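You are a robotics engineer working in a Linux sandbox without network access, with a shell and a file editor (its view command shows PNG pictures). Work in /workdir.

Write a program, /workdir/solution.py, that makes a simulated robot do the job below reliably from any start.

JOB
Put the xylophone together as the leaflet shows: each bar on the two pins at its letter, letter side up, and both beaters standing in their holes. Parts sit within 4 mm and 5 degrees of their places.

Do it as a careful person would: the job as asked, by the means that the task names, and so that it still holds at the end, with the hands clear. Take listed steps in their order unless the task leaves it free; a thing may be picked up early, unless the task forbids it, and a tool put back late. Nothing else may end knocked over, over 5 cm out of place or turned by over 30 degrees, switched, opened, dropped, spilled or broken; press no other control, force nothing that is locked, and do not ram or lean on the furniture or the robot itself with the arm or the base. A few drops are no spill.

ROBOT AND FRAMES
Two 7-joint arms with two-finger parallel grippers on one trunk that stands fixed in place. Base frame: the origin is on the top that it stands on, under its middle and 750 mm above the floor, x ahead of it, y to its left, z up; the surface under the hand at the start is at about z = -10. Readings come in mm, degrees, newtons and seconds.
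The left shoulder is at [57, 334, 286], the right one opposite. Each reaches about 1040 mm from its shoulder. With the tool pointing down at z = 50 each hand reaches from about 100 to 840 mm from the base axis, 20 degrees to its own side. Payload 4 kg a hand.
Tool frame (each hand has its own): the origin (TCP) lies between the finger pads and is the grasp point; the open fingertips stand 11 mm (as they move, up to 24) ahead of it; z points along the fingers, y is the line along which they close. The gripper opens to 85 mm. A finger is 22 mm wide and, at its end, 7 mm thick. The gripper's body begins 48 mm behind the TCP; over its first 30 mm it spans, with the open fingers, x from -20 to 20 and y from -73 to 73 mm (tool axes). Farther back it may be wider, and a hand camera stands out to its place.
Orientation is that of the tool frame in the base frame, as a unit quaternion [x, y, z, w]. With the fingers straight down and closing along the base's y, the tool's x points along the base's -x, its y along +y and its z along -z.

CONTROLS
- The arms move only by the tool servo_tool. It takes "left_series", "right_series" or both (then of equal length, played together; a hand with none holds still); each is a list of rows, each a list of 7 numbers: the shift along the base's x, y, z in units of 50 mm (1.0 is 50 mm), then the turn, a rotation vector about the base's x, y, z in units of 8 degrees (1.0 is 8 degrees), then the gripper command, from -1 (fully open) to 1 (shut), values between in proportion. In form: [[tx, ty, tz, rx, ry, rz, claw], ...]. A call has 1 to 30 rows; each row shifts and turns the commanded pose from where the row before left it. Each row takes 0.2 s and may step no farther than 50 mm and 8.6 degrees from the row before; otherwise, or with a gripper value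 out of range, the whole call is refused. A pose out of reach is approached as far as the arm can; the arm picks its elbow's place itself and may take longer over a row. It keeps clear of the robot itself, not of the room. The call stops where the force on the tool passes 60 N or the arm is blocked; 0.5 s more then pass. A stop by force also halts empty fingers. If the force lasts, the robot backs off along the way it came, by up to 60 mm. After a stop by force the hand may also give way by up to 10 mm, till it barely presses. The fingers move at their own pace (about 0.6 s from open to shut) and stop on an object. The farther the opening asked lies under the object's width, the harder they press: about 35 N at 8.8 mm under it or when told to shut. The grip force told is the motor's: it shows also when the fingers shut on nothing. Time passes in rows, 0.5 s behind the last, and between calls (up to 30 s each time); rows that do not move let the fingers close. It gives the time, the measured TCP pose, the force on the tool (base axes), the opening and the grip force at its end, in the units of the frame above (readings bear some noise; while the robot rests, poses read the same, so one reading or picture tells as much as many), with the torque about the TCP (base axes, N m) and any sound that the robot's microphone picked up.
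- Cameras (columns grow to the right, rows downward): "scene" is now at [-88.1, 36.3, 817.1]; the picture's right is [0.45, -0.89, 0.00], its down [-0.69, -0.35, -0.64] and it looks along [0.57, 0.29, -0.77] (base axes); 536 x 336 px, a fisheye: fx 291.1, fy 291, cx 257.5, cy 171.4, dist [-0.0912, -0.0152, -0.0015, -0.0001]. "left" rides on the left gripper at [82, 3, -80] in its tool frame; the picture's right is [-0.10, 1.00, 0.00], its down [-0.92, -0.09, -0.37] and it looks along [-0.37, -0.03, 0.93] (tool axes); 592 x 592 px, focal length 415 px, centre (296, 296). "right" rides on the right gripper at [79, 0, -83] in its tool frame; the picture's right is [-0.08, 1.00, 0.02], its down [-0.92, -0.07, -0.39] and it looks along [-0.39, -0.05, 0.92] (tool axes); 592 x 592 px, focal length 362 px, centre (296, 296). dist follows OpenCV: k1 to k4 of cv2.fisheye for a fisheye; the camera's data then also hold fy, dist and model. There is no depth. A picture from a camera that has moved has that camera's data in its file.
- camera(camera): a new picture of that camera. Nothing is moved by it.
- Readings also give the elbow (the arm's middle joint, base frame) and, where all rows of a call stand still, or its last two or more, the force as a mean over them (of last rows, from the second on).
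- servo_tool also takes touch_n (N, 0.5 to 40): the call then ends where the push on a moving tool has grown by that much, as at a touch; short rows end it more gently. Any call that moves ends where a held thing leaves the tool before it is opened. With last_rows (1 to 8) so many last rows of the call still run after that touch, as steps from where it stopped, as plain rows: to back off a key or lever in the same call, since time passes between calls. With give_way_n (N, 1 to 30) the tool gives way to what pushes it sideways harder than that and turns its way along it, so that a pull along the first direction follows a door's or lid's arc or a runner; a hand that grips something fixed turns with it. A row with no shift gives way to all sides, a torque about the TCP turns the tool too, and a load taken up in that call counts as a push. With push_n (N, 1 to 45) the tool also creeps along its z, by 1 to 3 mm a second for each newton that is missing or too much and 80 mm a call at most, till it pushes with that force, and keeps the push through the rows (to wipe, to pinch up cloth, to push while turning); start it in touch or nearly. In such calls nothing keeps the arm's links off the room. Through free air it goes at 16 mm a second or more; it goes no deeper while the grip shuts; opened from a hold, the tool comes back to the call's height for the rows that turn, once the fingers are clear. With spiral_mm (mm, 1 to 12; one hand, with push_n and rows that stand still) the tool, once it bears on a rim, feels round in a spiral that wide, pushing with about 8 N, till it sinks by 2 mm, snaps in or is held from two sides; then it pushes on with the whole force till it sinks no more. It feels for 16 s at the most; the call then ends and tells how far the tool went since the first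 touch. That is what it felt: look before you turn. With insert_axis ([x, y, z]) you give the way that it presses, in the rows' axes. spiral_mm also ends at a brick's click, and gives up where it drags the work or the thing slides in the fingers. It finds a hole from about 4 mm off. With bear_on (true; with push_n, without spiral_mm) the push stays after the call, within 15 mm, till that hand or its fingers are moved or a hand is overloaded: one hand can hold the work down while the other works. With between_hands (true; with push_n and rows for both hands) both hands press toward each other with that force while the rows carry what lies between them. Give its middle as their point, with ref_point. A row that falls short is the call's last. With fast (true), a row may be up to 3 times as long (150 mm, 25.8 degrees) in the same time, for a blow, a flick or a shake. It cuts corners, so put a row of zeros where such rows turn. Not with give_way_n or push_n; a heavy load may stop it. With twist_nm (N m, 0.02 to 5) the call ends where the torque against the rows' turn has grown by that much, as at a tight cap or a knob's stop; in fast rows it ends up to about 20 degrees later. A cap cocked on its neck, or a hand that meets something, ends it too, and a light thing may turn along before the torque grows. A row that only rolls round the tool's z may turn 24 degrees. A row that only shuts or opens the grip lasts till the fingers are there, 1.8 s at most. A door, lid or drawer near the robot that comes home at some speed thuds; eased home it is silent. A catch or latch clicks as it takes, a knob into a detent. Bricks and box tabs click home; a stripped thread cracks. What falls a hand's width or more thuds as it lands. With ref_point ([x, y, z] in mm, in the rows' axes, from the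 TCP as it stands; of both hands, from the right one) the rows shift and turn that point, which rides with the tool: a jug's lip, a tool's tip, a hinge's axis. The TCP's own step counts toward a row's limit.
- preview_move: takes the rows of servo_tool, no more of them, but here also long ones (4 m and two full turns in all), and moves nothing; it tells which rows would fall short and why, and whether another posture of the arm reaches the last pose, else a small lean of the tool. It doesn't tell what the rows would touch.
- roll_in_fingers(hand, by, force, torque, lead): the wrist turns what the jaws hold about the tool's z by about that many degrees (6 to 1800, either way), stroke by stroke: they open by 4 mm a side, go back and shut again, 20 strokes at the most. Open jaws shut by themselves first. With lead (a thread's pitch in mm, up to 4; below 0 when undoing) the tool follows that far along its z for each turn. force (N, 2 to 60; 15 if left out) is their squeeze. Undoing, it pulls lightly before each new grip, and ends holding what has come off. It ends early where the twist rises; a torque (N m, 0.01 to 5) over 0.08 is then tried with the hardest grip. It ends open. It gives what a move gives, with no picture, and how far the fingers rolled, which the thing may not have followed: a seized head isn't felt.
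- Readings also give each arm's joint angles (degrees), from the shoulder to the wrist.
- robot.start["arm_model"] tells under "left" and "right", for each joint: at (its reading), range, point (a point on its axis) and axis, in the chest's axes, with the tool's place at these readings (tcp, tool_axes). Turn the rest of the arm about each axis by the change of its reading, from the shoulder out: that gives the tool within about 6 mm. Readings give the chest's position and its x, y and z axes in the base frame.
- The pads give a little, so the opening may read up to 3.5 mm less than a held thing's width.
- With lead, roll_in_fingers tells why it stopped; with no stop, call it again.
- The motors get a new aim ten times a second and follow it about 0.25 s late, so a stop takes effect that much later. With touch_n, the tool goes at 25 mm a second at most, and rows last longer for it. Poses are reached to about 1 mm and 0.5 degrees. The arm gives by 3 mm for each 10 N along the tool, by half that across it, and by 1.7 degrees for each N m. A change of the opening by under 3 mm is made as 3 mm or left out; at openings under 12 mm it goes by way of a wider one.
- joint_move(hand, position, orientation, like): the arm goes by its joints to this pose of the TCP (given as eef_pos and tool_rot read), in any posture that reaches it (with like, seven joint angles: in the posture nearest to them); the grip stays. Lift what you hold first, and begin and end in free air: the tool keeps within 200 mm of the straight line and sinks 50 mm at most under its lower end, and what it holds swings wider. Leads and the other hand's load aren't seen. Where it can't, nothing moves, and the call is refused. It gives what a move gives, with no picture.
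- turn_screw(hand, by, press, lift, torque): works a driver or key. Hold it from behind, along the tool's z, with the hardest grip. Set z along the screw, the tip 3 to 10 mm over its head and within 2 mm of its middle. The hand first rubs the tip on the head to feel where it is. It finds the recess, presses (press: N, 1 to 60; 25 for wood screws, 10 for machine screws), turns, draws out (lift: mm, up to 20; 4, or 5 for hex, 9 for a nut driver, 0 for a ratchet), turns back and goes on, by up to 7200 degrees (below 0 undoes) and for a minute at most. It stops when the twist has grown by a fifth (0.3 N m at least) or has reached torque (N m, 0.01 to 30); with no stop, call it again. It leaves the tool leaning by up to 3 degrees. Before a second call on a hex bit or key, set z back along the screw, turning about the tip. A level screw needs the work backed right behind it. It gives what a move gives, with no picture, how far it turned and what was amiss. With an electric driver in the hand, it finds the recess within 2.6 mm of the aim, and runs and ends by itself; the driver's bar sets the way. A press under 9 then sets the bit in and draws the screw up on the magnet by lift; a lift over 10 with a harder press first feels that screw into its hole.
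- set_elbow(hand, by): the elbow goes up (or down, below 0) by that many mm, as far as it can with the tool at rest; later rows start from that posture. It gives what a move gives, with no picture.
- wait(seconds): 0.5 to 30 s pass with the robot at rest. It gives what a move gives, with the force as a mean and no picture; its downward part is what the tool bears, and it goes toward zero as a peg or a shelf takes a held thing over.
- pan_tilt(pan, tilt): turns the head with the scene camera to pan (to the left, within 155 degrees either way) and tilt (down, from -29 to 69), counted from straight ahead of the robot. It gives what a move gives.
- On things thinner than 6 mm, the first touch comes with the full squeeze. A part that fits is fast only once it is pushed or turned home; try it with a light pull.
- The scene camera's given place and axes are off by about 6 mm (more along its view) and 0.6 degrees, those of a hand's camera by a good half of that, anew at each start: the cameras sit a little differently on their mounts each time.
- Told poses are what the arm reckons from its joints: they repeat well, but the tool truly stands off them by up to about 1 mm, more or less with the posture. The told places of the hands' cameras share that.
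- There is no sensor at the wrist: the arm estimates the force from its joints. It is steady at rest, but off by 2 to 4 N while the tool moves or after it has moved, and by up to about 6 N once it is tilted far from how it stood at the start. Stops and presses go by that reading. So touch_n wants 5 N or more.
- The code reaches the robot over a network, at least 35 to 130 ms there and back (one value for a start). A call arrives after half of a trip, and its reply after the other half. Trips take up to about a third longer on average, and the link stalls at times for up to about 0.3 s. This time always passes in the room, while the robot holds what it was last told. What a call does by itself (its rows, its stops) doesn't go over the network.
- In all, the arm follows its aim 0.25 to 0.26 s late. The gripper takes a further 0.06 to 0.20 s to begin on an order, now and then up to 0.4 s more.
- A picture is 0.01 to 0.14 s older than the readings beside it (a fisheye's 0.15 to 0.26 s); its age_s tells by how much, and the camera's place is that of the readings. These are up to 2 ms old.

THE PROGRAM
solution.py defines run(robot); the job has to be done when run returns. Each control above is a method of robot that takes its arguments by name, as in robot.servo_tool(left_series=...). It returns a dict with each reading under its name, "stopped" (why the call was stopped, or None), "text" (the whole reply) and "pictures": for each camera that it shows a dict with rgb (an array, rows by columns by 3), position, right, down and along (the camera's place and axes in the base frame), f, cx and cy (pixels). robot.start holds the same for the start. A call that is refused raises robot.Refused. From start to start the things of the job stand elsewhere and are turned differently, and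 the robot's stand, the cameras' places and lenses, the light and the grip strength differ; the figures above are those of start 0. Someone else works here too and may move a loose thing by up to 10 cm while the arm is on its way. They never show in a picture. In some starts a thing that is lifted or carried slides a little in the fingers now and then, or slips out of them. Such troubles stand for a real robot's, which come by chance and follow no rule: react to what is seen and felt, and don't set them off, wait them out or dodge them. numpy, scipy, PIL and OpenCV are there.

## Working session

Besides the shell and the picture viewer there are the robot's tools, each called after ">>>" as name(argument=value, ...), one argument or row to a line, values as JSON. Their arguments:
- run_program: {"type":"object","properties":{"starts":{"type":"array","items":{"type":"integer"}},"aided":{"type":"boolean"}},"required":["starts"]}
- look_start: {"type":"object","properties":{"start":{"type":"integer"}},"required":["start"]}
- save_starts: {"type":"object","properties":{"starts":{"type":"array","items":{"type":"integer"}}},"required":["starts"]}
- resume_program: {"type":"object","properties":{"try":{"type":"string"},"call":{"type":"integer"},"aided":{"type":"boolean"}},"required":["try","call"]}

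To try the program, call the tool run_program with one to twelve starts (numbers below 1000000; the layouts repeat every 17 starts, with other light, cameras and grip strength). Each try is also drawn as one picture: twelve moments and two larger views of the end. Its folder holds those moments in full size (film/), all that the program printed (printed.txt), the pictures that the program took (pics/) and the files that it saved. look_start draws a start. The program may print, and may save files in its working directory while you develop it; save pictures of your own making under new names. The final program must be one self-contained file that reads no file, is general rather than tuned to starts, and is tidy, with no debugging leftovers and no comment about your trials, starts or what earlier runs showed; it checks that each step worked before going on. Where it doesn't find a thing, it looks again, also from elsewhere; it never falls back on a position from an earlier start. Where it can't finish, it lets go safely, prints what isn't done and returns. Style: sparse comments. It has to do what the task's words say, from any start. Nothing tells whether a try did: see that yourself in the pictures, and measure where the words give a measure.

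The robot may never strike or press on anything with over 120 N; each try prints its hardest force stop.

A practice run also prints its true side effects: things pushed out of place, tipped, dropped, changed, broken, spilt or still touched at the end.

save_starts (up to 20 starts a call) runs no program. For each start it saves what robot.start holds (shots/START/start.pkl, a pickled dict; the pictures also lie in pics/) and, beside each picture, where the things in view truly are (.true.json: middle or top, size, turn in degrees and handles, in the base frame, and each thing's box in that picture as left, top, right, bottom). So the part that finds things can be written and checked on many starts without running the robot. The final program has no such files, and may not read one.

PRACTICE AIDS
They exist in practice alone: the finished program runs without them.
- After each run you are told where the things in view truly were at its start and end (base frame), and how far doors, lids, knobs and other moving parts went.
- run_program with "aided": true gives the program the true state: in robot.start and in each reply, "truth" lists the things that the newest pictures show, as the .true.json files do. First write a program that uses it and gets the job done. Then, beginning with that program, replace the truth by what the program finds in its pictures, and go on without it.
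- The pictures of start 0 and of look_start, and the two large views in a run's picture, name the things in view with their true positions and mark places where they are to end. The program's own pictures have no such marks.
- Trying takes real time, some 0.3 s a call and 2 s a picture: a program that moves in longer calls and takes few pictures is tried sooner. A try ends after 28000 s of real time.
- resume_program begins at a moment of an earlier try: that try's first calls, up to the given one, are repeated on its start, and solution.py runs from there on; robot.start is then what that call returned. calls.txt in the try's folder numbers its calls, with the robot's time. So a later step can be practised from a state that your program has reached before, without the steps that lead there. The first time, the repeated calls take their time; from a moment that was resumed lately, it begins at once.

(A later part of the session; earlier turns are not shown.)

View /workdir/dev/m.png

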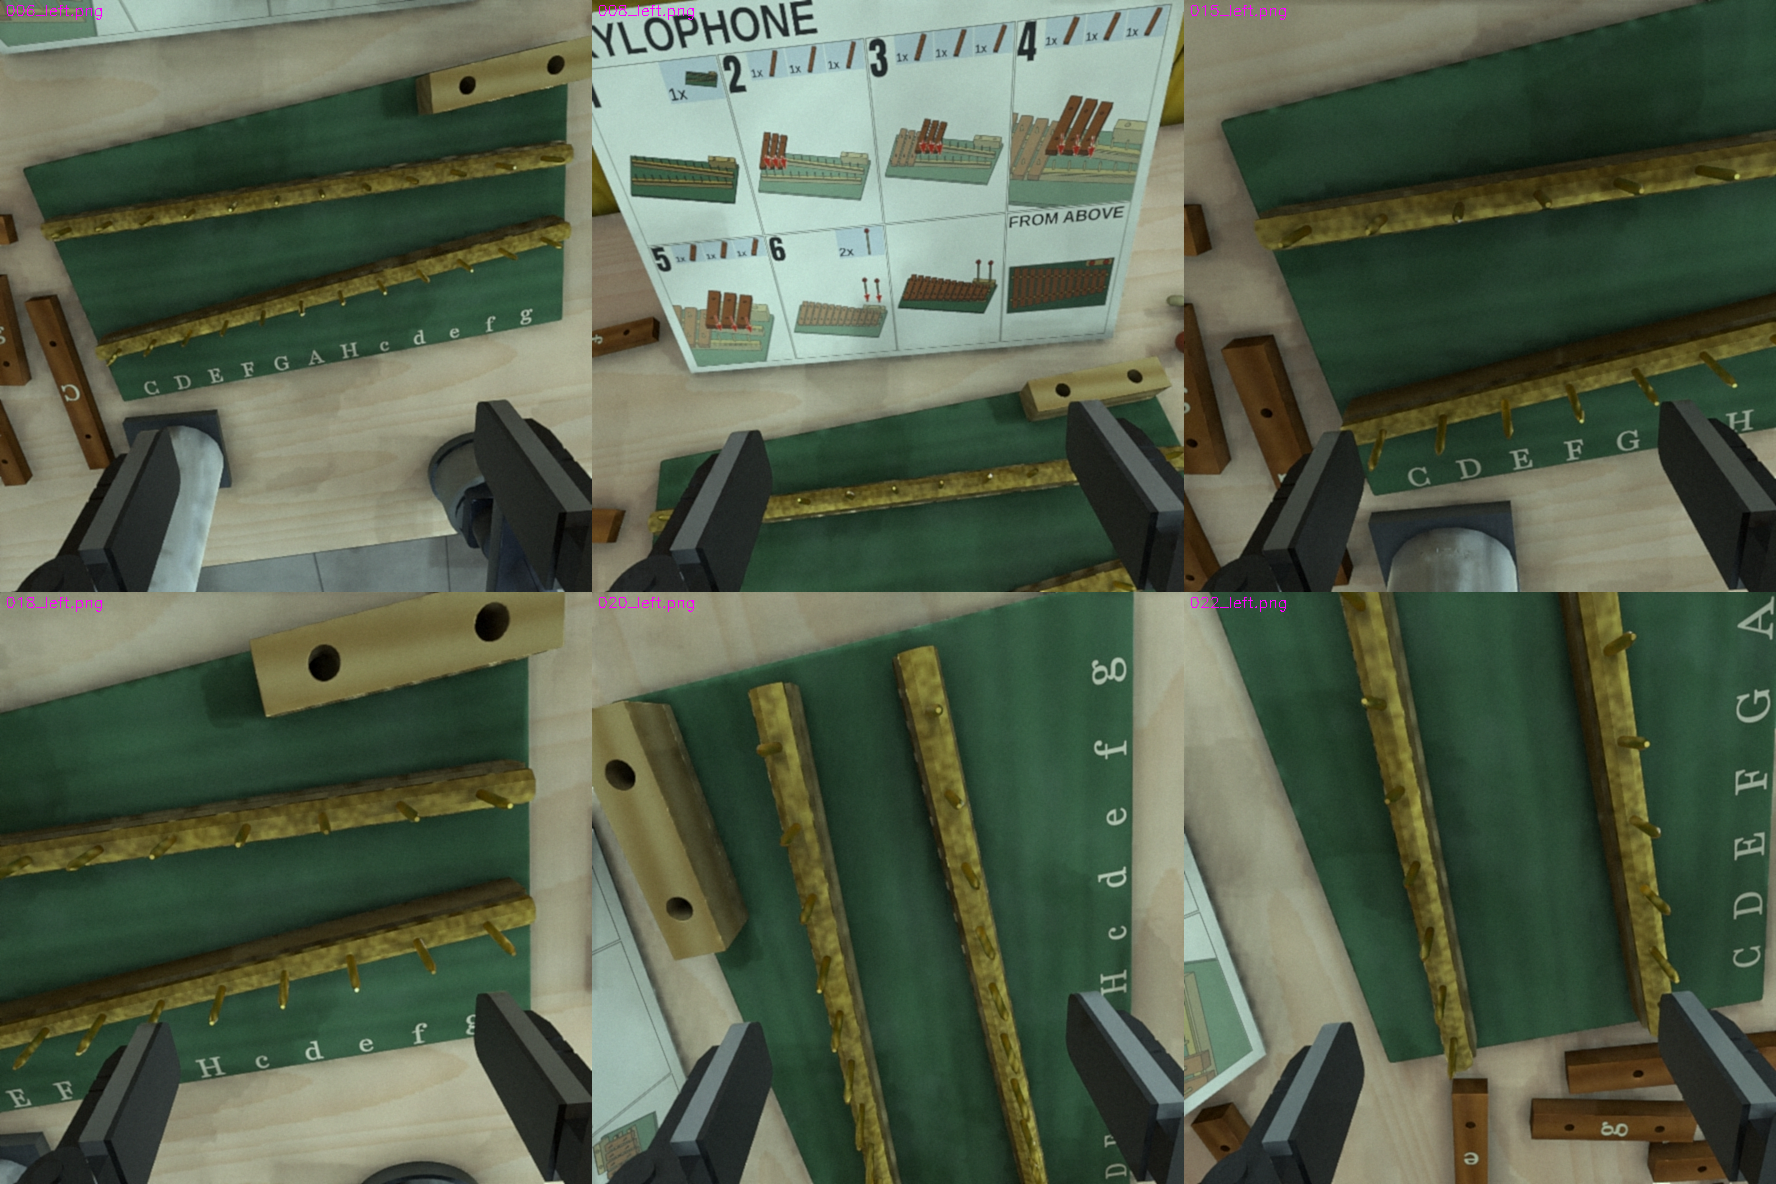

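View /workdir/dev/m2.png

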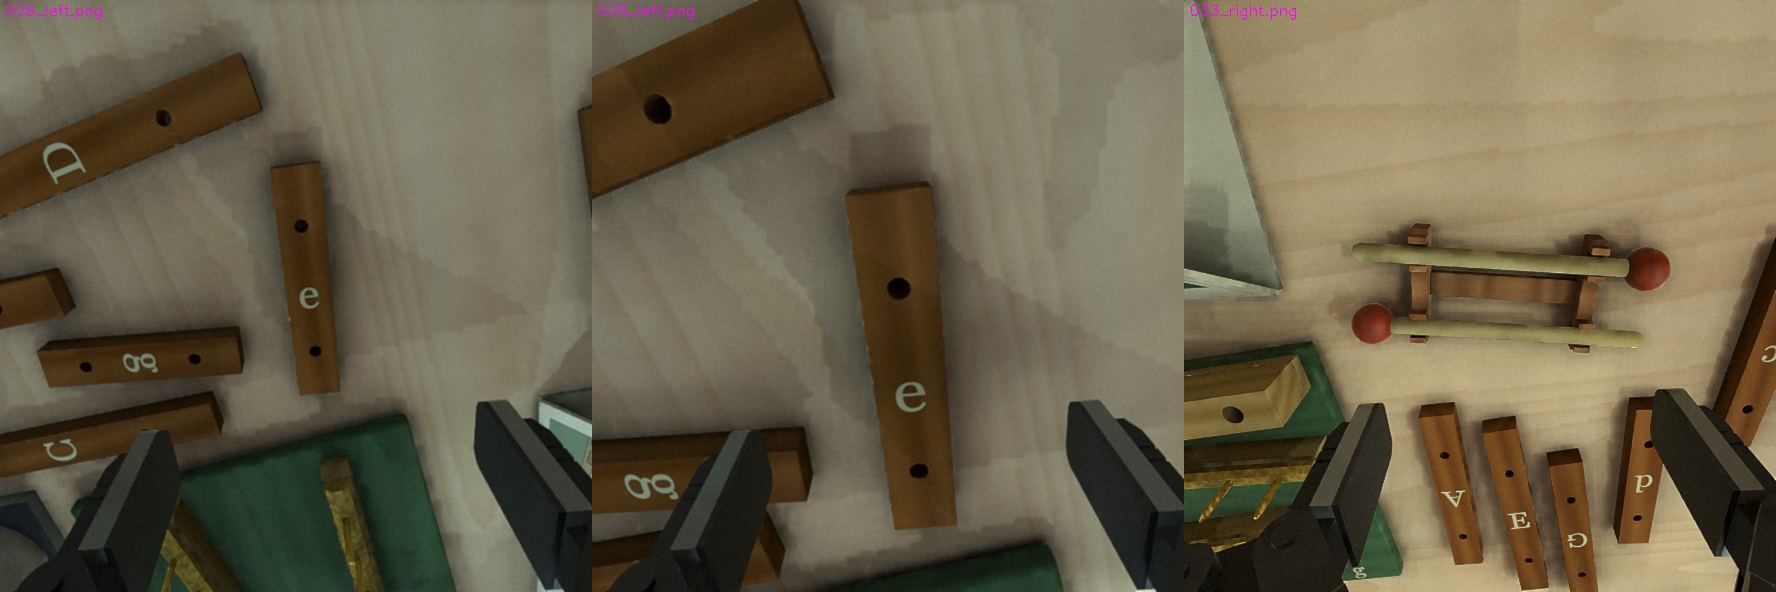

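```bash
cd /workdir; cat > dev/base.py <<'E'
import numpy as np, pickle, time
from scipy.spatial.transform import Rotation as Rot
SIDE={'left':1,'right':-1}
def wrap(a): return (a+180)%360-180
def down(yaw, lean=0.0, roll=0.0):
    return Rot.from_euler('ZYX',[yaw,-lean,180+roll],degrees=True).as_matrix()
def angles(R):
    a,b,c=Rot.from_matrix(R).as_euler('ZYX',degrees=True)
    return np.array([a,-b,wrap(c-180)])
class X:
    def __init__(s, robot):
        s.r=robot; s.last=robot.start; s.n=0; s.claw={'left':-1,'right':-1}
    def pose(s,h): return np.array(s.last[h+'_eef_pos']), Rot.from_quat(s.last[h+'_tool_rot']).as_matrix()
    def az(s,h,p,R):
        w=p-309.5*R[:,2]; return np.degrees(np.arctan2(w[1]-330*SIDE[h],w[0]-60))
    def rows(s,h,p,R,step=40):
        p=np.array(p,float); p0,R0=s.pose(h); a0,a1=angles(R0),angles(R)
        z0,z1=s.az(h,p0,R0),s.az(h,p,R)
        j=s.last[h+'_joint angles']
        ref=-SIDE[h]*(j[6]+j[4]*np.cos(np.radians(j[5])))
        a0[0]=z0+ref+wrap(a0[0]-z0-ref); a1[0]=z1+wrap(a1[0]-z1)
        n=int(max(1,np.ceil(np.linalg.norm(p-p0)/step),np.ceil(np.linalg.norm(a1-a0)/7.5)))
        out=[];pp,Rp=p0,R0
        for k in range(1,n+1):
            t=k/n; q=p0+(p-p0)*t; Q=down(*(a0+(a1-a0)*t))
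            w=q-309.5*Q[:,2]-[60,330*SIDE[h],286]; r=np.hypot(*w[:2]); need=max(180,np.sqrt(max(0,255**2-w[2]**2)))
            if r<need and k<n: q[:2]+=w[:2]/r*(need-r)
            m=int(np.ceil(max(np.linalg.norm(q-pp),1)/49))
            out+=[[*((q-pp)/50/m),*(Rot.from_matrix(Q@Rp.T).as_rotvec(degrees=True)/8/m),s.claw[h]]]*m; pp,Rp=q,Q
        return out
    def go(s,h,p,R,step=40,**k):
        rows=s.rows(h,p,R,step)
        for i in range(0,len(rows),30): s.last=s.r.servo_tool(**{h+'_series':rows[i:i+30]},**k)
        print('go',h,np.round(p,1),'err',np.round(s.pose(h)[0]-p,1),np.round(Rot.from_matrix(s.pose(h)[1]@R.T).as_rotvec(degrees=True),2),s.last[h+'_joint angles'],s.last['stopped'],s.last[h+'_wrist_force'],s.last['time'])
    def pic(s,c,tag=''):
        o=s.r.camera(camera=c); 
        pickle.dump((c,o,{k:v for k,v in s.last.items() if k!='pictures'}),open(f'v{s.n:03d}{tag}.pkl','wb')); s.n+=1
        return o
    def aim(s,h,target,dist,yaw,lean):
        R=down(yaw,lean); ray=R@np.array([-0.30,0,0.954])
        s.go(h,np.array(target)-ray*dist-R@[80,0,-80],R)
E
cat dev/base.py > solution.py; cat >> solution.py <<'E'
def run(robot):
    x=X(robot); t0=time.time()
    T={t['name']:t for t in robot.start['truth']}; F=np.array(T['xylophone frame']['centre']); F[2]=0
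    for h in SIDE:
        p,R=x.pose(h); x.go(h,[p[0]-20,p[1],380],R)
    def park(h): x.go(h,[280,SIDE[h]*500,380],down(SIDE[h]*38))
    for h in SIDE: park(h)
    x.last=robot.pan_tilt(pan=float(np.degrees(np.arctan2(F[1],F[0]+400))),tilt=55); x.pic('scene','scene')
    for h in SIDE:
        g=SIDE[h]
        x.go(h,[330,F[1]+g*400,380],down(0,5)); x.pic(h,'sv')
        x.go(h,[470,F[1]+g*380,380],down(0,22)); x.pic(h,'sv')
        x.aim(h,F+[0,g*30,0],420,0,0); x.pic(h,'fr')
        x.aim(h,F+[0,g*100,0],250,0,0); x.pic(h,'fr')
        x.aim(h,F+[0,-g*100,0],250,0,0); x.pic(h,'fr')
        x.aim(h,F+[0,-g*60,0],260,-g*90,0); x.pic(h,'fr')
        x.aim(h,F+[0,-g*90,0],260,-g*170,0); x.pic(h,'fr')
        x.aim(h,F+[0,g*60,0],260,-g*170,0); x.pic(h,'fr')
        x.aim(h,F+[0,g*40,0],270,g*70,0); x.pic(h,'fr')
        if h=='right':
            B=np.mean([t['centre'] for t in robot.start['truth'] if t['name']=='beater'],0)
            p,R=x.pose(h); x.go(h,[p[0],p[1],330],R); x.go(h,[B[0],B[1],330],down(-90,10))
            x.aim(h,B,260,-90,0); x.pic(h,'bt')
            x.aim(h,B,260,-160,0); x.pic(h,'bt')
            x.aim(h,B,260,-20,0); x.pic(h,'bt')
        park(h)
    print('real',time.time()-t0)
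E
```

```text
(no output)
```

>>> run_program(
  starts=[0,1,4,11],
  aided=true,
)

```text
start 0: the program ran to its end; ended at 98 s after 55 calls; force stops 0; side effects: none; picture: runs/004_start0/film.png
truly, at the start (base frame, mm): xylophone frame middle [284.0, 165.0, 25.0], turned -84.0 degrees; low c note bar middle [161.0, 423.0, -3.0], turned 91.0 degrees; low d note bar middle [235.0, 586.0, -3.0], turned 98.0 degrees; low e note bar middle [257.0, -174.0, -3.0], turned -83.0 degrees; low f note bar middle [283.0, 676.0, -3.0], turned -84.0 degrees; low g note bar middle [231.0, -220.0, -3.0], turned 97.0 degrees; low a note bar middle [285.0, -123.0, -3.0], turned 94.0 degrees; high c note bar middle [401.0, -334.0, -3.0], turned 84.0 degrees; high d note bar middle [294.0, -267.0, -3.0], turned 90.0 degrees; high e note bar middle [336.0, 495.0, -3.0], turned -6.0 degrees; high f note bar middle [505.0, 496.0, -3.0], turned -170.0 degrees; high g note bar middle [232.0, 473.0, -3.0], turned -98.0 degrees; beater middle [433.0, -164.0, 9.0], turned -7.0 degrees; beater middle [477.0, -174.0, 9.0], turned -7.0 degrees; beater rest middle [455.0, -169.0, 1.0], turned -97.0 degrees; leaflet middle [557.0, 178.0, 123.0], turned -90.0 degrees
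truly, at the end (base frame, mm): xylophone frame middle [284.0, 165.0, 25.0], turned -84.0 degrees; low c note bar middle [161.0, 423.0, -3.0], turned 91.0 degrees; low d note bar middle [235.0, 586.0, -3.0], turned 98.0 degrees; low e note bar middle [257.0, -174.0, -3.0], turned -83.0 degrees; low f note bar middle [283.0, 676.0, -3.0], turned -84.0 degrees; low g note bar middle [231.0, -220.0, -3.0], turned 97.0 degrees; low a note bar middle [285.0, -123.0, -3.0], turned 94.0 degrees; high c note bar middle [401.0, -334.0, -3.0], turned 84.0 degrees; high d note bar middle [294.0, -267.0, -3.0], turned 90.0 degrees; high e note bar middle [336.0, 495.0, -3.0], turned -6.0 degrees; high f note bar middle [505.0, 496.0, -3.0], turned -170.0 degrees; high g note bar middle [232.0, 473.0, -3.0], turned -98.0 degrees; beater middle [433.0, -164.0, 9.0], turned -7.0 degrees; beater middle [477.0, -174.0, 9.0], turned -7.0 degrees
-0.12  0.33] [-33.6, 56.0, -107.9, 130.6, 53.3, 80.1, 70.4] None [0.9, -1.0, -0.3] 34.7
go left [284.3 205.9 177.6] err [-0.8  0.6  0.7] [-0.06 -0.32  0.05] [-18.0, 7.6, -50.8, 129.0, 8.4, 46.2, -108.4] None [0.5, -0.9, -2.3] 42.5
go left [280 500 380] err [-0.7  0.  -0.7] [ 0.11 -0.33  0.17] [-35.4, -5.3, 2.4, 98.2, 0.2, 86.8, -0.4] None [0.0, -1.4, -2.8] 45.5
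go right [ 330. -235.  380.] err [-0.1 -1.3 -0.1] [ 0.23 -0.16  0.01] [-18.4, -8.2, -32.1, 99.4, -3.4, 82.5, -13.4] None [0.9, 0.0, -1.5] 48.2
go right [ 470. -215.  380.] err [0.2 0.9 0.2] [-0.2   0.44 -0.16] [-14.4, 2.3, -37.0, 95.2, 10.8, 63.3, -25.6] None [-1.3, 1.2, -2.1] 49.7
go right [330.  135.  320.7] err [-0.8 -0.9 -0.7] [ 0.   -0.34  0.  ] [39.7, 37.8, -44.0, 59.8, 25.6, 90.9, -76.6] None [1.3, -0.5, 0.1] 52.7
go right [279.   65.  158.5] err [ 1.2  0.9 -0.1] [-0.23  0.11 -0.  ] [32.7, 36.2, -44.1, 96.8, 28.6, 59.1, -86.4] None [-0.5, 1.0, 1.2] 55.1
go right [279.  265.  158.5] err [0.1 0.1 0.5] [ 0.34 -0.11  0.  ] [55.9, 56.2, -37.7, 52.5, 31.2, 79.2, -85.5] None [0.2, -0.6, -1.2] 57.6
go right [284. 223. 168.] err [0.7 0.  0.7] [-0.08 -0.24  0.  ] [45.7, 56.5, -56.1, 62.3, 44.7, 81.1, -3.8] None [0.0, -0.4, -0.2] 60.9
go right [286.  254.7 168. ] err [-0.7  0.1 -1.4] [-0.11  0.01  0.24] [47.8, 64.3, -68.1, 53.0, 56.8, 89.6, 74.6] None [2.0, -0.7, 0.4] 63.8
go right [286.  104.7 168. ] err [-0.1  0.8  0.3] [ 0.12  0.1  -0.44] [25.5, 54.8, -75.0, 88.2, 53.5, 78.7, 64.4] None [0.4, -0.2, 1.1] 66.0
go right [284.3 124.1 177.6] err [1.5 0.6 0.2] [0.16 0.03 0.11] [52.9, 34.7, -17.2, 84.8, 10.8, 62.0, -142.2] None [1.0, -1.0, 0.3] 73.9
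go right [285.8 124.7 330. ] err [-0.2 -0.8  0.2] [ 0.16  0.03 -0.16] [53.9, 28.3, -16.9, 66.1, 7.8, 86.4, -139.4] None [0.2, 0.6, -0.5] 75.4
go right [ 455. -169.  330.] err [ 0.3  0.6 -0.3] [-0.3   0.25  0.06] [25.0, 19.9, -5.1, 79.0, 10.5, 86.8, -120.9] None [0.7, -0.2, 0.4] 77.8
go right [ 455. -167.  177.] err [-0.6  0.8  0.5] [-0.08 -0.24  0.16] [17.1, 24.3, -7.5, 101.5, 4.1, 54.3, -116.1] None [1.1, -0.8, 1.8] 79.2
go right [ 456.9 -168.3  177. ] err [ 1.5 -1.8  0.7] [ 0.47 -0.03 -0.19] [-22.2, 51.2, -80.8, 99.7, 52.1, 76.4, 130.0] None [0.7, -0.3, 0.3] 88.3
go right [ 453.1 -168.3  177. ] err [-0.1  1.3  0.4] [ 0.21 -0.15 -0.28] [4.3, 26.2, -25.2, 101.5, 13.0, 55.0, -55.0] None [-0.3, 0.7, 0.6] 95.0
go right [ 280 -500  380] err [-0.5 -0.8 -0.2] [ 0.14 -0.29  0.08] [-36.0, -5.0, 2.3, 97.9, -0.1, 87.1, 0.3] None [0.6, 0.0, 0.2] 98.0
real 77.1216938495636

start 1: the program ran to its end; ended at 87 s after 54 calls; force stops 0; side effects: none; picture: runs/004_start1/film.png
truly, at the start (base frame, mm): xylophone frame middle [260.0, 15.0, 33.0], turned -95.0 degrees; low c note bar middle [186.0, -420.0, 4.0], turned -101.0 degrees; low d note bar middle [159.0, -499.0, 4.0], turned -88.0 degrees; low e note bar middle [315.0, 440.0, 4.0], turned -95.0 degrees; low f note bar middle [262.0, 389.0, 4.0], turned 85.0 degrees; low g note bar middle [572.0, 298.0, 4.0], turned 53.0 degrees; low a note bar middle [128.0, -236.0, 4.0], turned 85.0 degrees; low h note bar middle [388.0, 511.0, 4.0], turned -92.0 degrees; high c note bar middle [388.0, 324.0, 4.0], turned -5.0 degrees; high d note bar middle [221.0, -302.0, 4.0], turned 84.0 degrees; high e note bar middle [213.0, -360.0, 4.0], turned 84.0 degrees; high f note bar middle [199.0, 298.0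, 4.0], turned -93.0 degrees; high g note bar middle [217.0, 345.0, 4.0], turned 86.0 degrees; beater middle [346.0, -346.0, 6.0], turned -19.0 degrees; beater middle [393.0, -352.0, 14.0], turned 16.0 degrees; leaflet middle [571.0, -53.0, 124.0], turned -91.0 degrees
truly, at the end (base frame, mm): xylophone frame middle [260.0, 15.0, 33.0], turned -95.0 degrees; low c note bar middle [186.0, -420.0, 4.0], turned -101.0 degrees; low d note bar middle [159.0, -499.0, 4.0], turned -88.0 degrees; low e note bar middle [315.0, 440.0, 4.0], turned -95.0 degrees; low f note bar middle [262.0, 389.0, 4.0], turned 85.0 degrees; low g note bar middle [572.0, 298.0, 4.0], turned 53.0 degrees; low a note bar middle [128.0, -236.0, 4.0], turned 85.0 degrees; low h note bar middle [388.0, 511.0, 4.0], turned -92.0 degrees; high c note bar middle [388.0, 324.0, 4.0], turned -5.0 degrees; high d note bar middle [221.0, -302.0, 4.0], turned 84.0 degrees; high e note bar middle [213.0, -360.0, 4.0], turned 84.0 degrees; high f note bar middle [199.0, 298.0, 4.0], turned -93.0 degrees; high g note bar middle [217.0, 345.0, 4.0], turned 86.0 degrees; beater middle [346.0, -346.0, 6.0], turned -19.0 degrees; beater middle [393.0, -352.0, 14.0], turned 16.0 degrees; beater rest middle [422.0, -347.0, 7.0], turned -68.0 degrees
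 [-0.33 -0.14 -0.13] [-1.5, 57.0, -98.7, 119.1, 57.2, 81.0, 52.5] None [-0.6, -0.3, -0.4] 35.0
go left [260.3  55.9 177.6] err [-1.6 -0.5  0.6] [-0.21 -0.7   0.21] [23.1, 17.9, -38.8, 116.6, 15.1, 49.8, -140.5] None [0.5, 1.0, -0.2] 42.8
go left [280 500 380] err [-1.2  0.2 -0.3] [0.   0.   0.07] [-15.1, -6.0, 20.3, 98.5, 2.1, 87.2, -2.9] None [0.6, -0.8, 1.1] 46.4
go right [ 330. -385.  380.] err [-0.3  0.4  0.1] [-0.34  0.19 -0.13] [-24.8, -8.7, -9.9, 100.9, -2.5, 82.9, 15.1] None [-1.7, 0.9, 2.8] 48.2
go right [ 470. -365.  380.] err [0.8 0.3 0.2] [ 0.43 -0.15  0.2 ] [-21.2, -1.8, -13.2, 98.9, -4.3, 61.0, 9.3] None [-2.4, 0.7, 1.6] 49.8
go right [306.  -15.  320.7] err [-1.1 -0.5 -0.5] [-0.34  0.    0.  ] [17.8, 18.1, -46.6, 88.4, 13.5, 79.4, -65.6] None [-0.6, -0.1, 1.5] 52.8
go right [255.  -85.  158.5] err [-0.3  0.2  0. ] [0. 0. 0.] [15.5, 18.8, -44.4, 122.0, 18.3, 45.9, -71.3] None [0.1, 1.9, 3.1] 54.6
go right [255.  115.  158.5] err [ 0.8  0.6 -0.2] [-0.11  0.    0.  ] [43.2, 38.1, -37.9, 90.2, 25.8, 60.8, -87.9] None [-1.5, 1.4, 2.2] 56.4
go right [260.  73. 168.] err [-0.4 -0.8  0.1] [0.16 0.32 0.16] [26.1, 42.8, -62.7, 96.8, 40.9, 66.4, -9.9] None [1.7, -0.6, 3.0] 59.7
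go right [262.  104.7 168. ] err [0.  0.4 0.3] [ 0.23 -0.02  0.02] [26.5, 55.7, -78.0, 90.6, 55.3, 79.7, 59.8] None [-1.8, 0.9, 2.4] 62.5
go right [262.  -45.3 168. ] err [-0.3  0.  -0.7] [ 0.01  0.11 -0.21] [3.0, 49.8, -88.6, 114.7, 52.8, 73.3, 58.3] None [0.0, 1.0, 3.1] 64.2
go right [260.3 -25.9 177.6] err [ 1.8  0.  -0.5] [ 0.09 -0.07  0.2 ] [35.9, 19.2, -25.9, 112.2, 10.7, 50.7, -137.3] None [-1.7, 0.4, 1.5] 71.8
go right [262.1 -25.9 330. ] err [-0.4 -0.2 -0.3] [ 0.19 -0.13 -0.  ] [33.6, 9.1, -26.7, 93.5, 4.2, 78.1, -130.6] None [-1.9, 2.1, 3.8] 73.3
go right [ 369.5 -349.   330. ] err [ 0.3 -0.6 -0.3] [-0.22  0.33  0.05] [5.0, 1.1, -1.2, 102.2, 10.3, 78.4, -98.4] None [0.2, -0.4, 3.9] 75.8
go right [ 369.5 -347.   178. ] err [-0.2  0.2  0.3] [-0.   -0.   -0.16] [-1.5, 10.5, 2.2, 121.8, -0.6, 47.7, -86.2] None [-0.7, 1.9, 2.3] 77.2
go right [ 371.4 -348.3  178. ] err [ 0.  -0.1  0.4] [-0.34 -0.06  0.04] [5.1, 10.6, 9.8, 121.8, -2.1, 47.6, -154.0] None [0.4, 1.5, 3.3] 79.8
go right [ 367.6 -348.3  178. ] err [-0.1  0.2  0.2] [-0.09  0.13  0.08] [-12.2, 11.0, -10.0, 121.6, 2.7, 47.8, -19.4] None [-0.7, 2.6, 2.7] 84.3
go right [ 280 -500  380] err [ 0.  -0.5  0.1] [ 0.07  0.22 -0.07] [-29.5, -5.0, 7.6, 97.8, 0.6, 87.4, -0.9] None [-0.6, -0.8, 1.9] 86.5
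real 69.13948392868042

start 4: the program ran to its end; ended at 88 s after 54 calls; force stops 0; side effects: none; picture: runs/004_start4/film.png
truly, at the start (base frame, mm): xylophone frame middle [259.0, -174.0, 29.0], turned 89.0 degrees; low c note bar middle [212.0, 263.0, 2.0], turned -92.0 degrees; low d note bar middle [304.0, -563.0, 2.0], turned 105.0 degrees; low e note bar middle [262.0, 199.0, 2.0], turned 87.0 degrees; low f note bar middle [480.0, 290.0, 2.0], turned 68.0 degrees; low g note bar middle [147.0, -681.0, 2.0], turned -23.0 degrees; low a note bar middle [255.0, -439.0, 2.0], turned 92.0 degrees; low h note bar middle [312.0, -612.0, 2.0], turned 99.0 degrees; high c note bar middle [173.0, 139.0, 2.0], turned -73.0 degrees; high d note bar middle [392.0, 137.0, 2.0], turned 7.0 degrees; high e note bar middle [504.0, 105.0, 2.0], turned 50.0 degrees; high f note bar middle [285.0, 85.0, 2.0], turned -88.0 degrees; high g note bar middle [264.0, -492.0, 2.0], turned 94.0 degrees; beater middle [486.0, -539.0, 4.0], turned 17.0 degrees; beater middle [524.0, -517.0, 14.0], turned 33.0 degrees; beater rest middle [520.0, -497.0, 5.0], turned -57.0 degrees
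truly, at the end (base frame, mm): xylophone frame middle [259.0, -174.0, 29.0], turned 89.0 degrees; low c note bar middle [212.0, 263.0, 2.0], turned -92.0 degrees; low d note bar middle [304.0, -563.0, 2.0], turned 105.0 degrees; low e note bar middle [262.0, 199.0, 2.0], turned 87.0 degrees; low f note bar middle [480.0, 290.0, 2.0], turned 68.0 degrees; low g note bar middle [147.0, -681.0, 2.0], turned -23.0 degrees; low a note bar middle [255.0, -439.0, 2.0], turned 92.0 degrees; low h note bar middle [312.0, -612.0, 2.0], turned 99.0 degrees; high c note bar middle [173.0, 139.0, 2.0], turned -73.0 degrees; high d note bar middle [392.0, 137.0, 2.0], turned 7.0 degrees; high e note bar middle [504.0, 105.0, 2.0], turned 50.0 degrees; high f note bar middle [285.0, 85.0, 2.0], turned -88.0 degrees; high g note bar middle [264.0, -492.0, 2.0], turned 94.0 degrees; beater middle [486.0, -539.0, 4.0], turned 17.0 degrees; beater middle [524.0, -517.0, 14.0], turned 33.0 degrees; beater rest middle [520.0, -497.0, 5.0], turned -57.0 degrees
.8, 40.0, -45.8, 89.1, 31.1, 64.5, 78.3] None [-1.2, 2.1, -0.6] 35.6
go left [ 259.3 -133.1  177.6] err [-1.4  0.4  0.5] [ 0.04 -0.25 -0.04] [76.7, 33.1, 15.7, 86.5, -9.4, 61.7, -128.9] None [-1.2, 0.8, -0.1] 43.9
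go left [280 500 380] err [-0.8  0.1  0.1] [ 0.29  0.22 -0.08] [58.4, -27.7, 60.8, 99.2, 24.3, 94.9, -36.4] None [-1.6, 0.3, 0.9] 48.1
go right [ 330. -574.  380.] err [-0.5 -0.2  0. ] [ 0.22 -0.27  0.12] [-0.1, 4.2, 50.2, 90.3, -7.5, 83.8, 50.8] None [0.3, 0.8, -0.2] 50.0
go right [ 470. -554.  380.] err [0.2 0.9 0.5] [ 0.09  0.55 -0.45] [4.1, 9.6, 49.8, 89.5, -23.5, 69.8, 49.2] None [-0.4, -0.5, 0.3] 51.4
go right [ 305.  -204.   320.7] err [ 0.3 -0.5 -0.5] [-0.34 -0.57  0.46] [34.4, -4.5, 6.4, 108.4, 1.0, 75.7, -27.8] None [0.1, 0.0, -0.6] 54.2
go right [ 254.  -274.   158.5] err [-0.4 -0.   0.2] [ 0.34  0.23 -0.11] [27.6, -0.8, 12.4, 140.1, -0.4, 40.8, -14.9] None [-1.1, 0.3, 0.6] 56.0
go right [254.  -74.  158.5] err [ 0.2 -0.1  0.4] [-0.23 -0.   -0.11] [53.8, 14.1, 1.3, 121.6, -0.3, 44.4, -52.3] None [-0.5, -0.2, 1.1] 57.9
go right [ 259. -116.  168.] err [ 0.9 -0.1 -0. ] [0.24 0.08 0.08] [33.6, 10.4, -14.7, 125.1, 3.4, 44.8, 39.7] None [-0.6, 0.0, 0.5] 61.1
go right [261.  -84.3 168. ] err [-0.2  0.6  0.1] [-0.12 -0.1   0.24] [27.0, 14.9, -28.6, 120.7, 10.0, 46.6, 108.7] None [0.0, 0.1, -0.2] 64.0
go right [ 261.  -234.3  168. ] err [-0.3 -1.6  0.2] [ 0.23 -0.02 -0.21] [2.9, 1.4, -21.9, 135.4, 0.5, 43.1, 144.7] None [-1.8, 0.3, 0.1] 65.4
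go right [ 259.3 -214.9  177.6] err [1.1 2.6 0.1] [ 0.25 -0.04 -0.05] [13.6, 1.3, -16.5, 133.0, 0.4, 45.5, -100.4] None [0.8, 0.1, -0.3] 73.0
go right [ 260.4 -212.3  330. ] err [0.4 0.2 0.1] [ 0.15 -0.39  0.16] [12.0, -10.8, -14.1, 111.3, -2.8, 78.7, -95.2] None [-0.4, -0.5, -0.4] 74.4
go right [ 505. -528.  330.] err [-0.7  0.6  1. ] [0.02 0.41 0.05] [-10.9, 21.9, 11.0, 75.7, 5.4, 79.6, -69.8] None [-0.4, 0.4, 0.6] 77.7
go right [ 505. -526.  177.] err [ 0.7  0.  -0.3] [ 0.   -0.16 -0.16] [-18.6, 30.8, 8.3, 90.2, -5.0, 59.2, -61.8] None [-0.3, -0.1, 0.4] 79.0
go right [ 506.9 -527.3  177. ] err [-0.5  0.3 -0.4] [-0.   -0.    0.28] [-7.7, 32.2, 25.4, 90.3, -15.2, 60.9, -122.6] None [-0.3, -0.6, 0.1] 81.7
go right [ 503.1 -527.3  177. ] err [-0.7  0.2 -0.9] [-0.15 -0.21 -0.28] [-30.6, 31.1, -10.0, 90.3, 6.1, 58.8, -1.4] None [0.3, -0.4, 0.0] 86.2
go right [ 280 -500  380] err [-0.5  0.   0.1] [-0.11 -0.33  0.3 ] [-41.0, -5.1, -2.6, 97.9, -0.3, 86.9, 0.7] None [-0.4, -1.0, -0.2] 88.4
real 68.61289811134338

start 11: the program ran to its end; ended at 88 s after 54 calls; force stops 0; side effects: none; picture: runs/004_start11/film.png
truly, at the start (base frame, mm): xylophone frame middle [337.0, -127.0, 22.0], turned -94.0 degrees; low c note bar middle [279.0, 249.0, -3.0], turned -94.0 degrees; low d note bar middle [122.0, 157.0, -3.0], turned 108.0 degrees; low e note bar middle [475.0, 198.0, -3.0], turned 161.0 degrees; low f note bar middle [423.0, 340.0, -3.0], turned 123.0 degrees; low g note bar middle [426.0, 203.0, -3.0], turned 163.0 degrees; low a note bar middle [233.0, -436.0, -3.0], turned -96.0 degrees; low h note bar middle [216.0, 322.0, -3.0], turned 84.0 degrees; high c note bar middle [308.0, -627.0, -3.0], turned -86.0 degrees; high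 d note bar middle [224.0, -537.0, -3.0], turned -106.0 degrees; high e note bar middle [305.0, 168.0, -3.0], turned -88.0 degrees; high f note bar middle [302.0, -489.0, -3.0], turned 78.0 degrees; high g note bar middle [211.0, -361.0, -3.0], turned 81.0 degrees; beater middle [446.0, -475.0, 5.0], turned -74.0 degrees; beater middle [475.0, -507.0, 3.0], turned 177.0 degrees; beater rest middle [453.0, -498.0, 0.0], turned -113.0 degrees
truly, at the end (base frame, mm): xylophone frame middle [337.0, -127.0, 22.0], turned -94.0 degrees; low c note bar middle [279.0, 249.0, -3.0], turned -94.0 degrees; low d note bar middle [122.0, 157.0, -3.0], turned 108.0 degrees; low e note bar middle [475.0, 198.0, -3.0], turned 161.0 degrees; low f note bar middle [423.0, 340.0, -3.0], turned 123.0 degrees; low g note bar middle [426.0, 203.0, -3.0], turned 163.0 degrees; low a note bar middle [233.0, -436.0, -3.0], turned -96.0 degrees; low h note bar middle [216.0, 322.0, -3.0], turned 84.0 degrees; high c note bar middle [308.0, -627.0, -3.0], turned -86.0 degrees; high d note bar middle [224.0, -537.0, -3.0], turned -106.0 degrees; high e note bar middle [305.0, 168.0, -3.0], turned -88.0 degrees; high f note bar middle [302.0, -489.0, -3.0], turned 78.0 degrees; high g note bar middle [211.0, -361.0, -3.0], turned 81.0 degrees; beater middle [446.0, -475.0, 5.0], turned -74.0 degrees; beater middle [475.0, -507.0, 3.0], turned 177.0 degrees; beater rest middle [453.0, -498.0, 0.0], turned -113.0 degrees
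[30.6, 37.9, -40.1, 89.4, 26.4, 62.5, 92.8] None [0.1, 0.5, 0.4] 34.2
go left [337.3 -86.1 177.6] err [-1.3  0.6  0.2] [-0.2   0.28  0.3 ] [69.5, 33.1, 21.5, 87.6, -13.4, 62.0, -115.1] None [-0.2, 0.8, 0.7] 42.4
go left [280 500 380] err [ 0.6 -0.5 -0.4] [-0.07 -0.15  0.03] [53.3, -24.1, 61.3, 99.2, 20.9, 92.5, -31.2] None [0.6, 0.0, 0.3] 47.0
go right [ 330. -527.  380.] err [-0.1  0.   0.2] [0.1  0.07 0.23] [-14.0, -0.8, 25.1, 94.0, -2.9, 83.0, 39.6] None [-0.8, 0.1, -1.2] 48.7
go right [ 470. -507.  380.] err [0.3 0.2 0.4] [ 0.04  0.32 -0.23] [-11.1, 4.1, 21.9, 93.0, -14.3, 65.3, 36.3] None [0.3, -0.1, -0.8] 50.1
go right [ 383.  -157.   320.7] err [-0.1  1.1 -0.8] [-0.34 -0.34 -0.11] [21.2, 8.6, -8.4, 94.9, 1.7, 76.5, -30.1] None [1.6, 0.6, -1.3] 53.0
go right [ 332.  -227.   158.5] err [-0.9 -0.7 -0.3] [ 0.23 -0.34 -0.23] [15.2, 10.6, -5.8, 127.0, 1.4, 42.1, -22.2] None [1.0, 1.3, -1.8] 54.7
go right [332.  -27.  158.5] err [ 0.8 -0.7  1. ] [0.23 0.   0.11] [40.1, 23.9, -10.2, 106.7, 5.2, 49.7, -52.7] None [1.0, 1.4, -0.1] 57.2
go right [337. -69. 168.] err [-0.1  1.4 -0.5] [-0.32 -0.16  0.32] [19.1, 23.6, -32.7, 109.8, 16.5, 51.4, 30.2] None [-0.1, -0.2, -0.4] 61.0
go right [339.  -37.3 168. ] err [-0.2  0.4 -0.7] [ 0.22 -0.13 -0.33] [10.3, 32.4, -52.9, 105.6, 30.6, 57.2, 93.6] None [-0.4, -0.6, -1.2] 63.8
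go right [ 339.  -187.3  168. ] err [-0.2 -0.2  0.2] [-0.12 -0.1   0.36] [-20.0, 22.9, -60.6, 120.8, 26.2, 50.5, 114.4] None [0.7, 0.1, -1.1] 65.2
go right [ 337.3 -167.9  177.6] err [2.1 0.7 0.8] [-0.13 -0.19 -0.05] [24.8, 12.4, -6.4, 119.5, 2.1, 48.1, -102.6] None [0.3, 0.3, -0.7] 72.9
go right [ 339.4 -167.2  330. ] err [-1.  -0.5 -0.1] [ 0.03 -0.16 -0.16] [24.2, 2.1, -6.4, 100.3, 0.5, 77.4, -100.8] None [0.4, 0.7, -0.7] 74.3
go right [ 460.5 -491.   330. ] err [ 1.  -0.6 -0.4] [0.34 0.26 0.22] [-3.5, 14.9, 15.8, 86.0, 5.4, 76.8, -72.2] None [0.7, 0.1, -0.4] 76.8
go right [ 460.5 -489.   172. ] err [ 0.1  0.8 -0.1] [-0.49  0.16 -0.16] [-11.6, 25.0, 13.6, 101.9, -6.5, 53.9, -62.3] None [0.4, -1.0, -0.4] 78.1
go right [ 462.4 -490.3  172. ] err [0.5 0.2 0.1] [-0.3  -0.29 -0.19] [-0.5, 26.6, 30.2, 102.0, -15.8, 55.2, -123.1] None [0.3, -0.4, -0.5] 80.7
go right [ 458.6 -490.3  172. ] err [0.3 0.2 0.5] [-0.25 -0.07  0.3 ] [-24.3, 24.8, -3.4, 101.6, 2.1, 53.5, 0.3] None [1.0, -0.3, -0.4] 85.1
go right [ 280 -500  380] err [ 0.4  0.3 -0.6] [ 0.22 -0.07 -0.07] [-33.1, -4.9, 4.5, 97.8, 0.2, 87.2, -0.6] None [-0.4, -0.2, -0.9] 87.8
real 69.0682601928711
```

```bash
cd /workdir; ls runs
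```

```text
002_start1
003_start0
004_start0
004_start1
004_start11
004_start4
```

```bash
cd /workdir; cat > dev/pm.py <<'E'
import sys,cv2,numpy as np,pickle
out=sys.argv[1]; cols=int(sys.argv[2]); sz=int(sys.argv[3]); ims=[]
for f in sys.argv[4:]:
    if f.endswith('pkl'):
        c,o,l=pickle.load(open(f,'rb')); im=o['pictures'][c]['rgb'][:,:,::-1].copy()
    else: im=cv2.imread(f)
    k=sz/max(im.shape[:2]); im=cv2.resize(im,None,fx=k,fy=k,interpolation=cv2.INTER_CUBIC if k>1 else cv2.INTER_AREA)
    cv2.putText(im,f.replace('runs/','').replace('pics/',''),(5,15),0,.45,(255,0,255)); ims.append(im)
H=max(i.shape[0] for i in ims);W=max(i.shape[1] for i in ims)
ims=[cv2.copyMakeBorder(i,0,H-i.shape[0],0,W-i.shape[1],0) for i in ims]
while len(ims)%cols: ims.append(ims[0]*0)
cv2.imwrite(out,np.vstack([np.hstack(ims[i:i+cols]) for i in range(0,len(ims),cols)]))
E
python3 dev/pm.py dev/m.png 4 400 runs/004_start{0,1,4}/v*sv.pkl; python3 dev/pm.py dev/m2.png 3 500 runs/004_start{1,4,11}/v*bt.pkl;  python3 dev/pm.py dev/m3.png 2 700 runs/004_start{0,1,4,11}/v*scene.pkl
```

```text
(no output)
```

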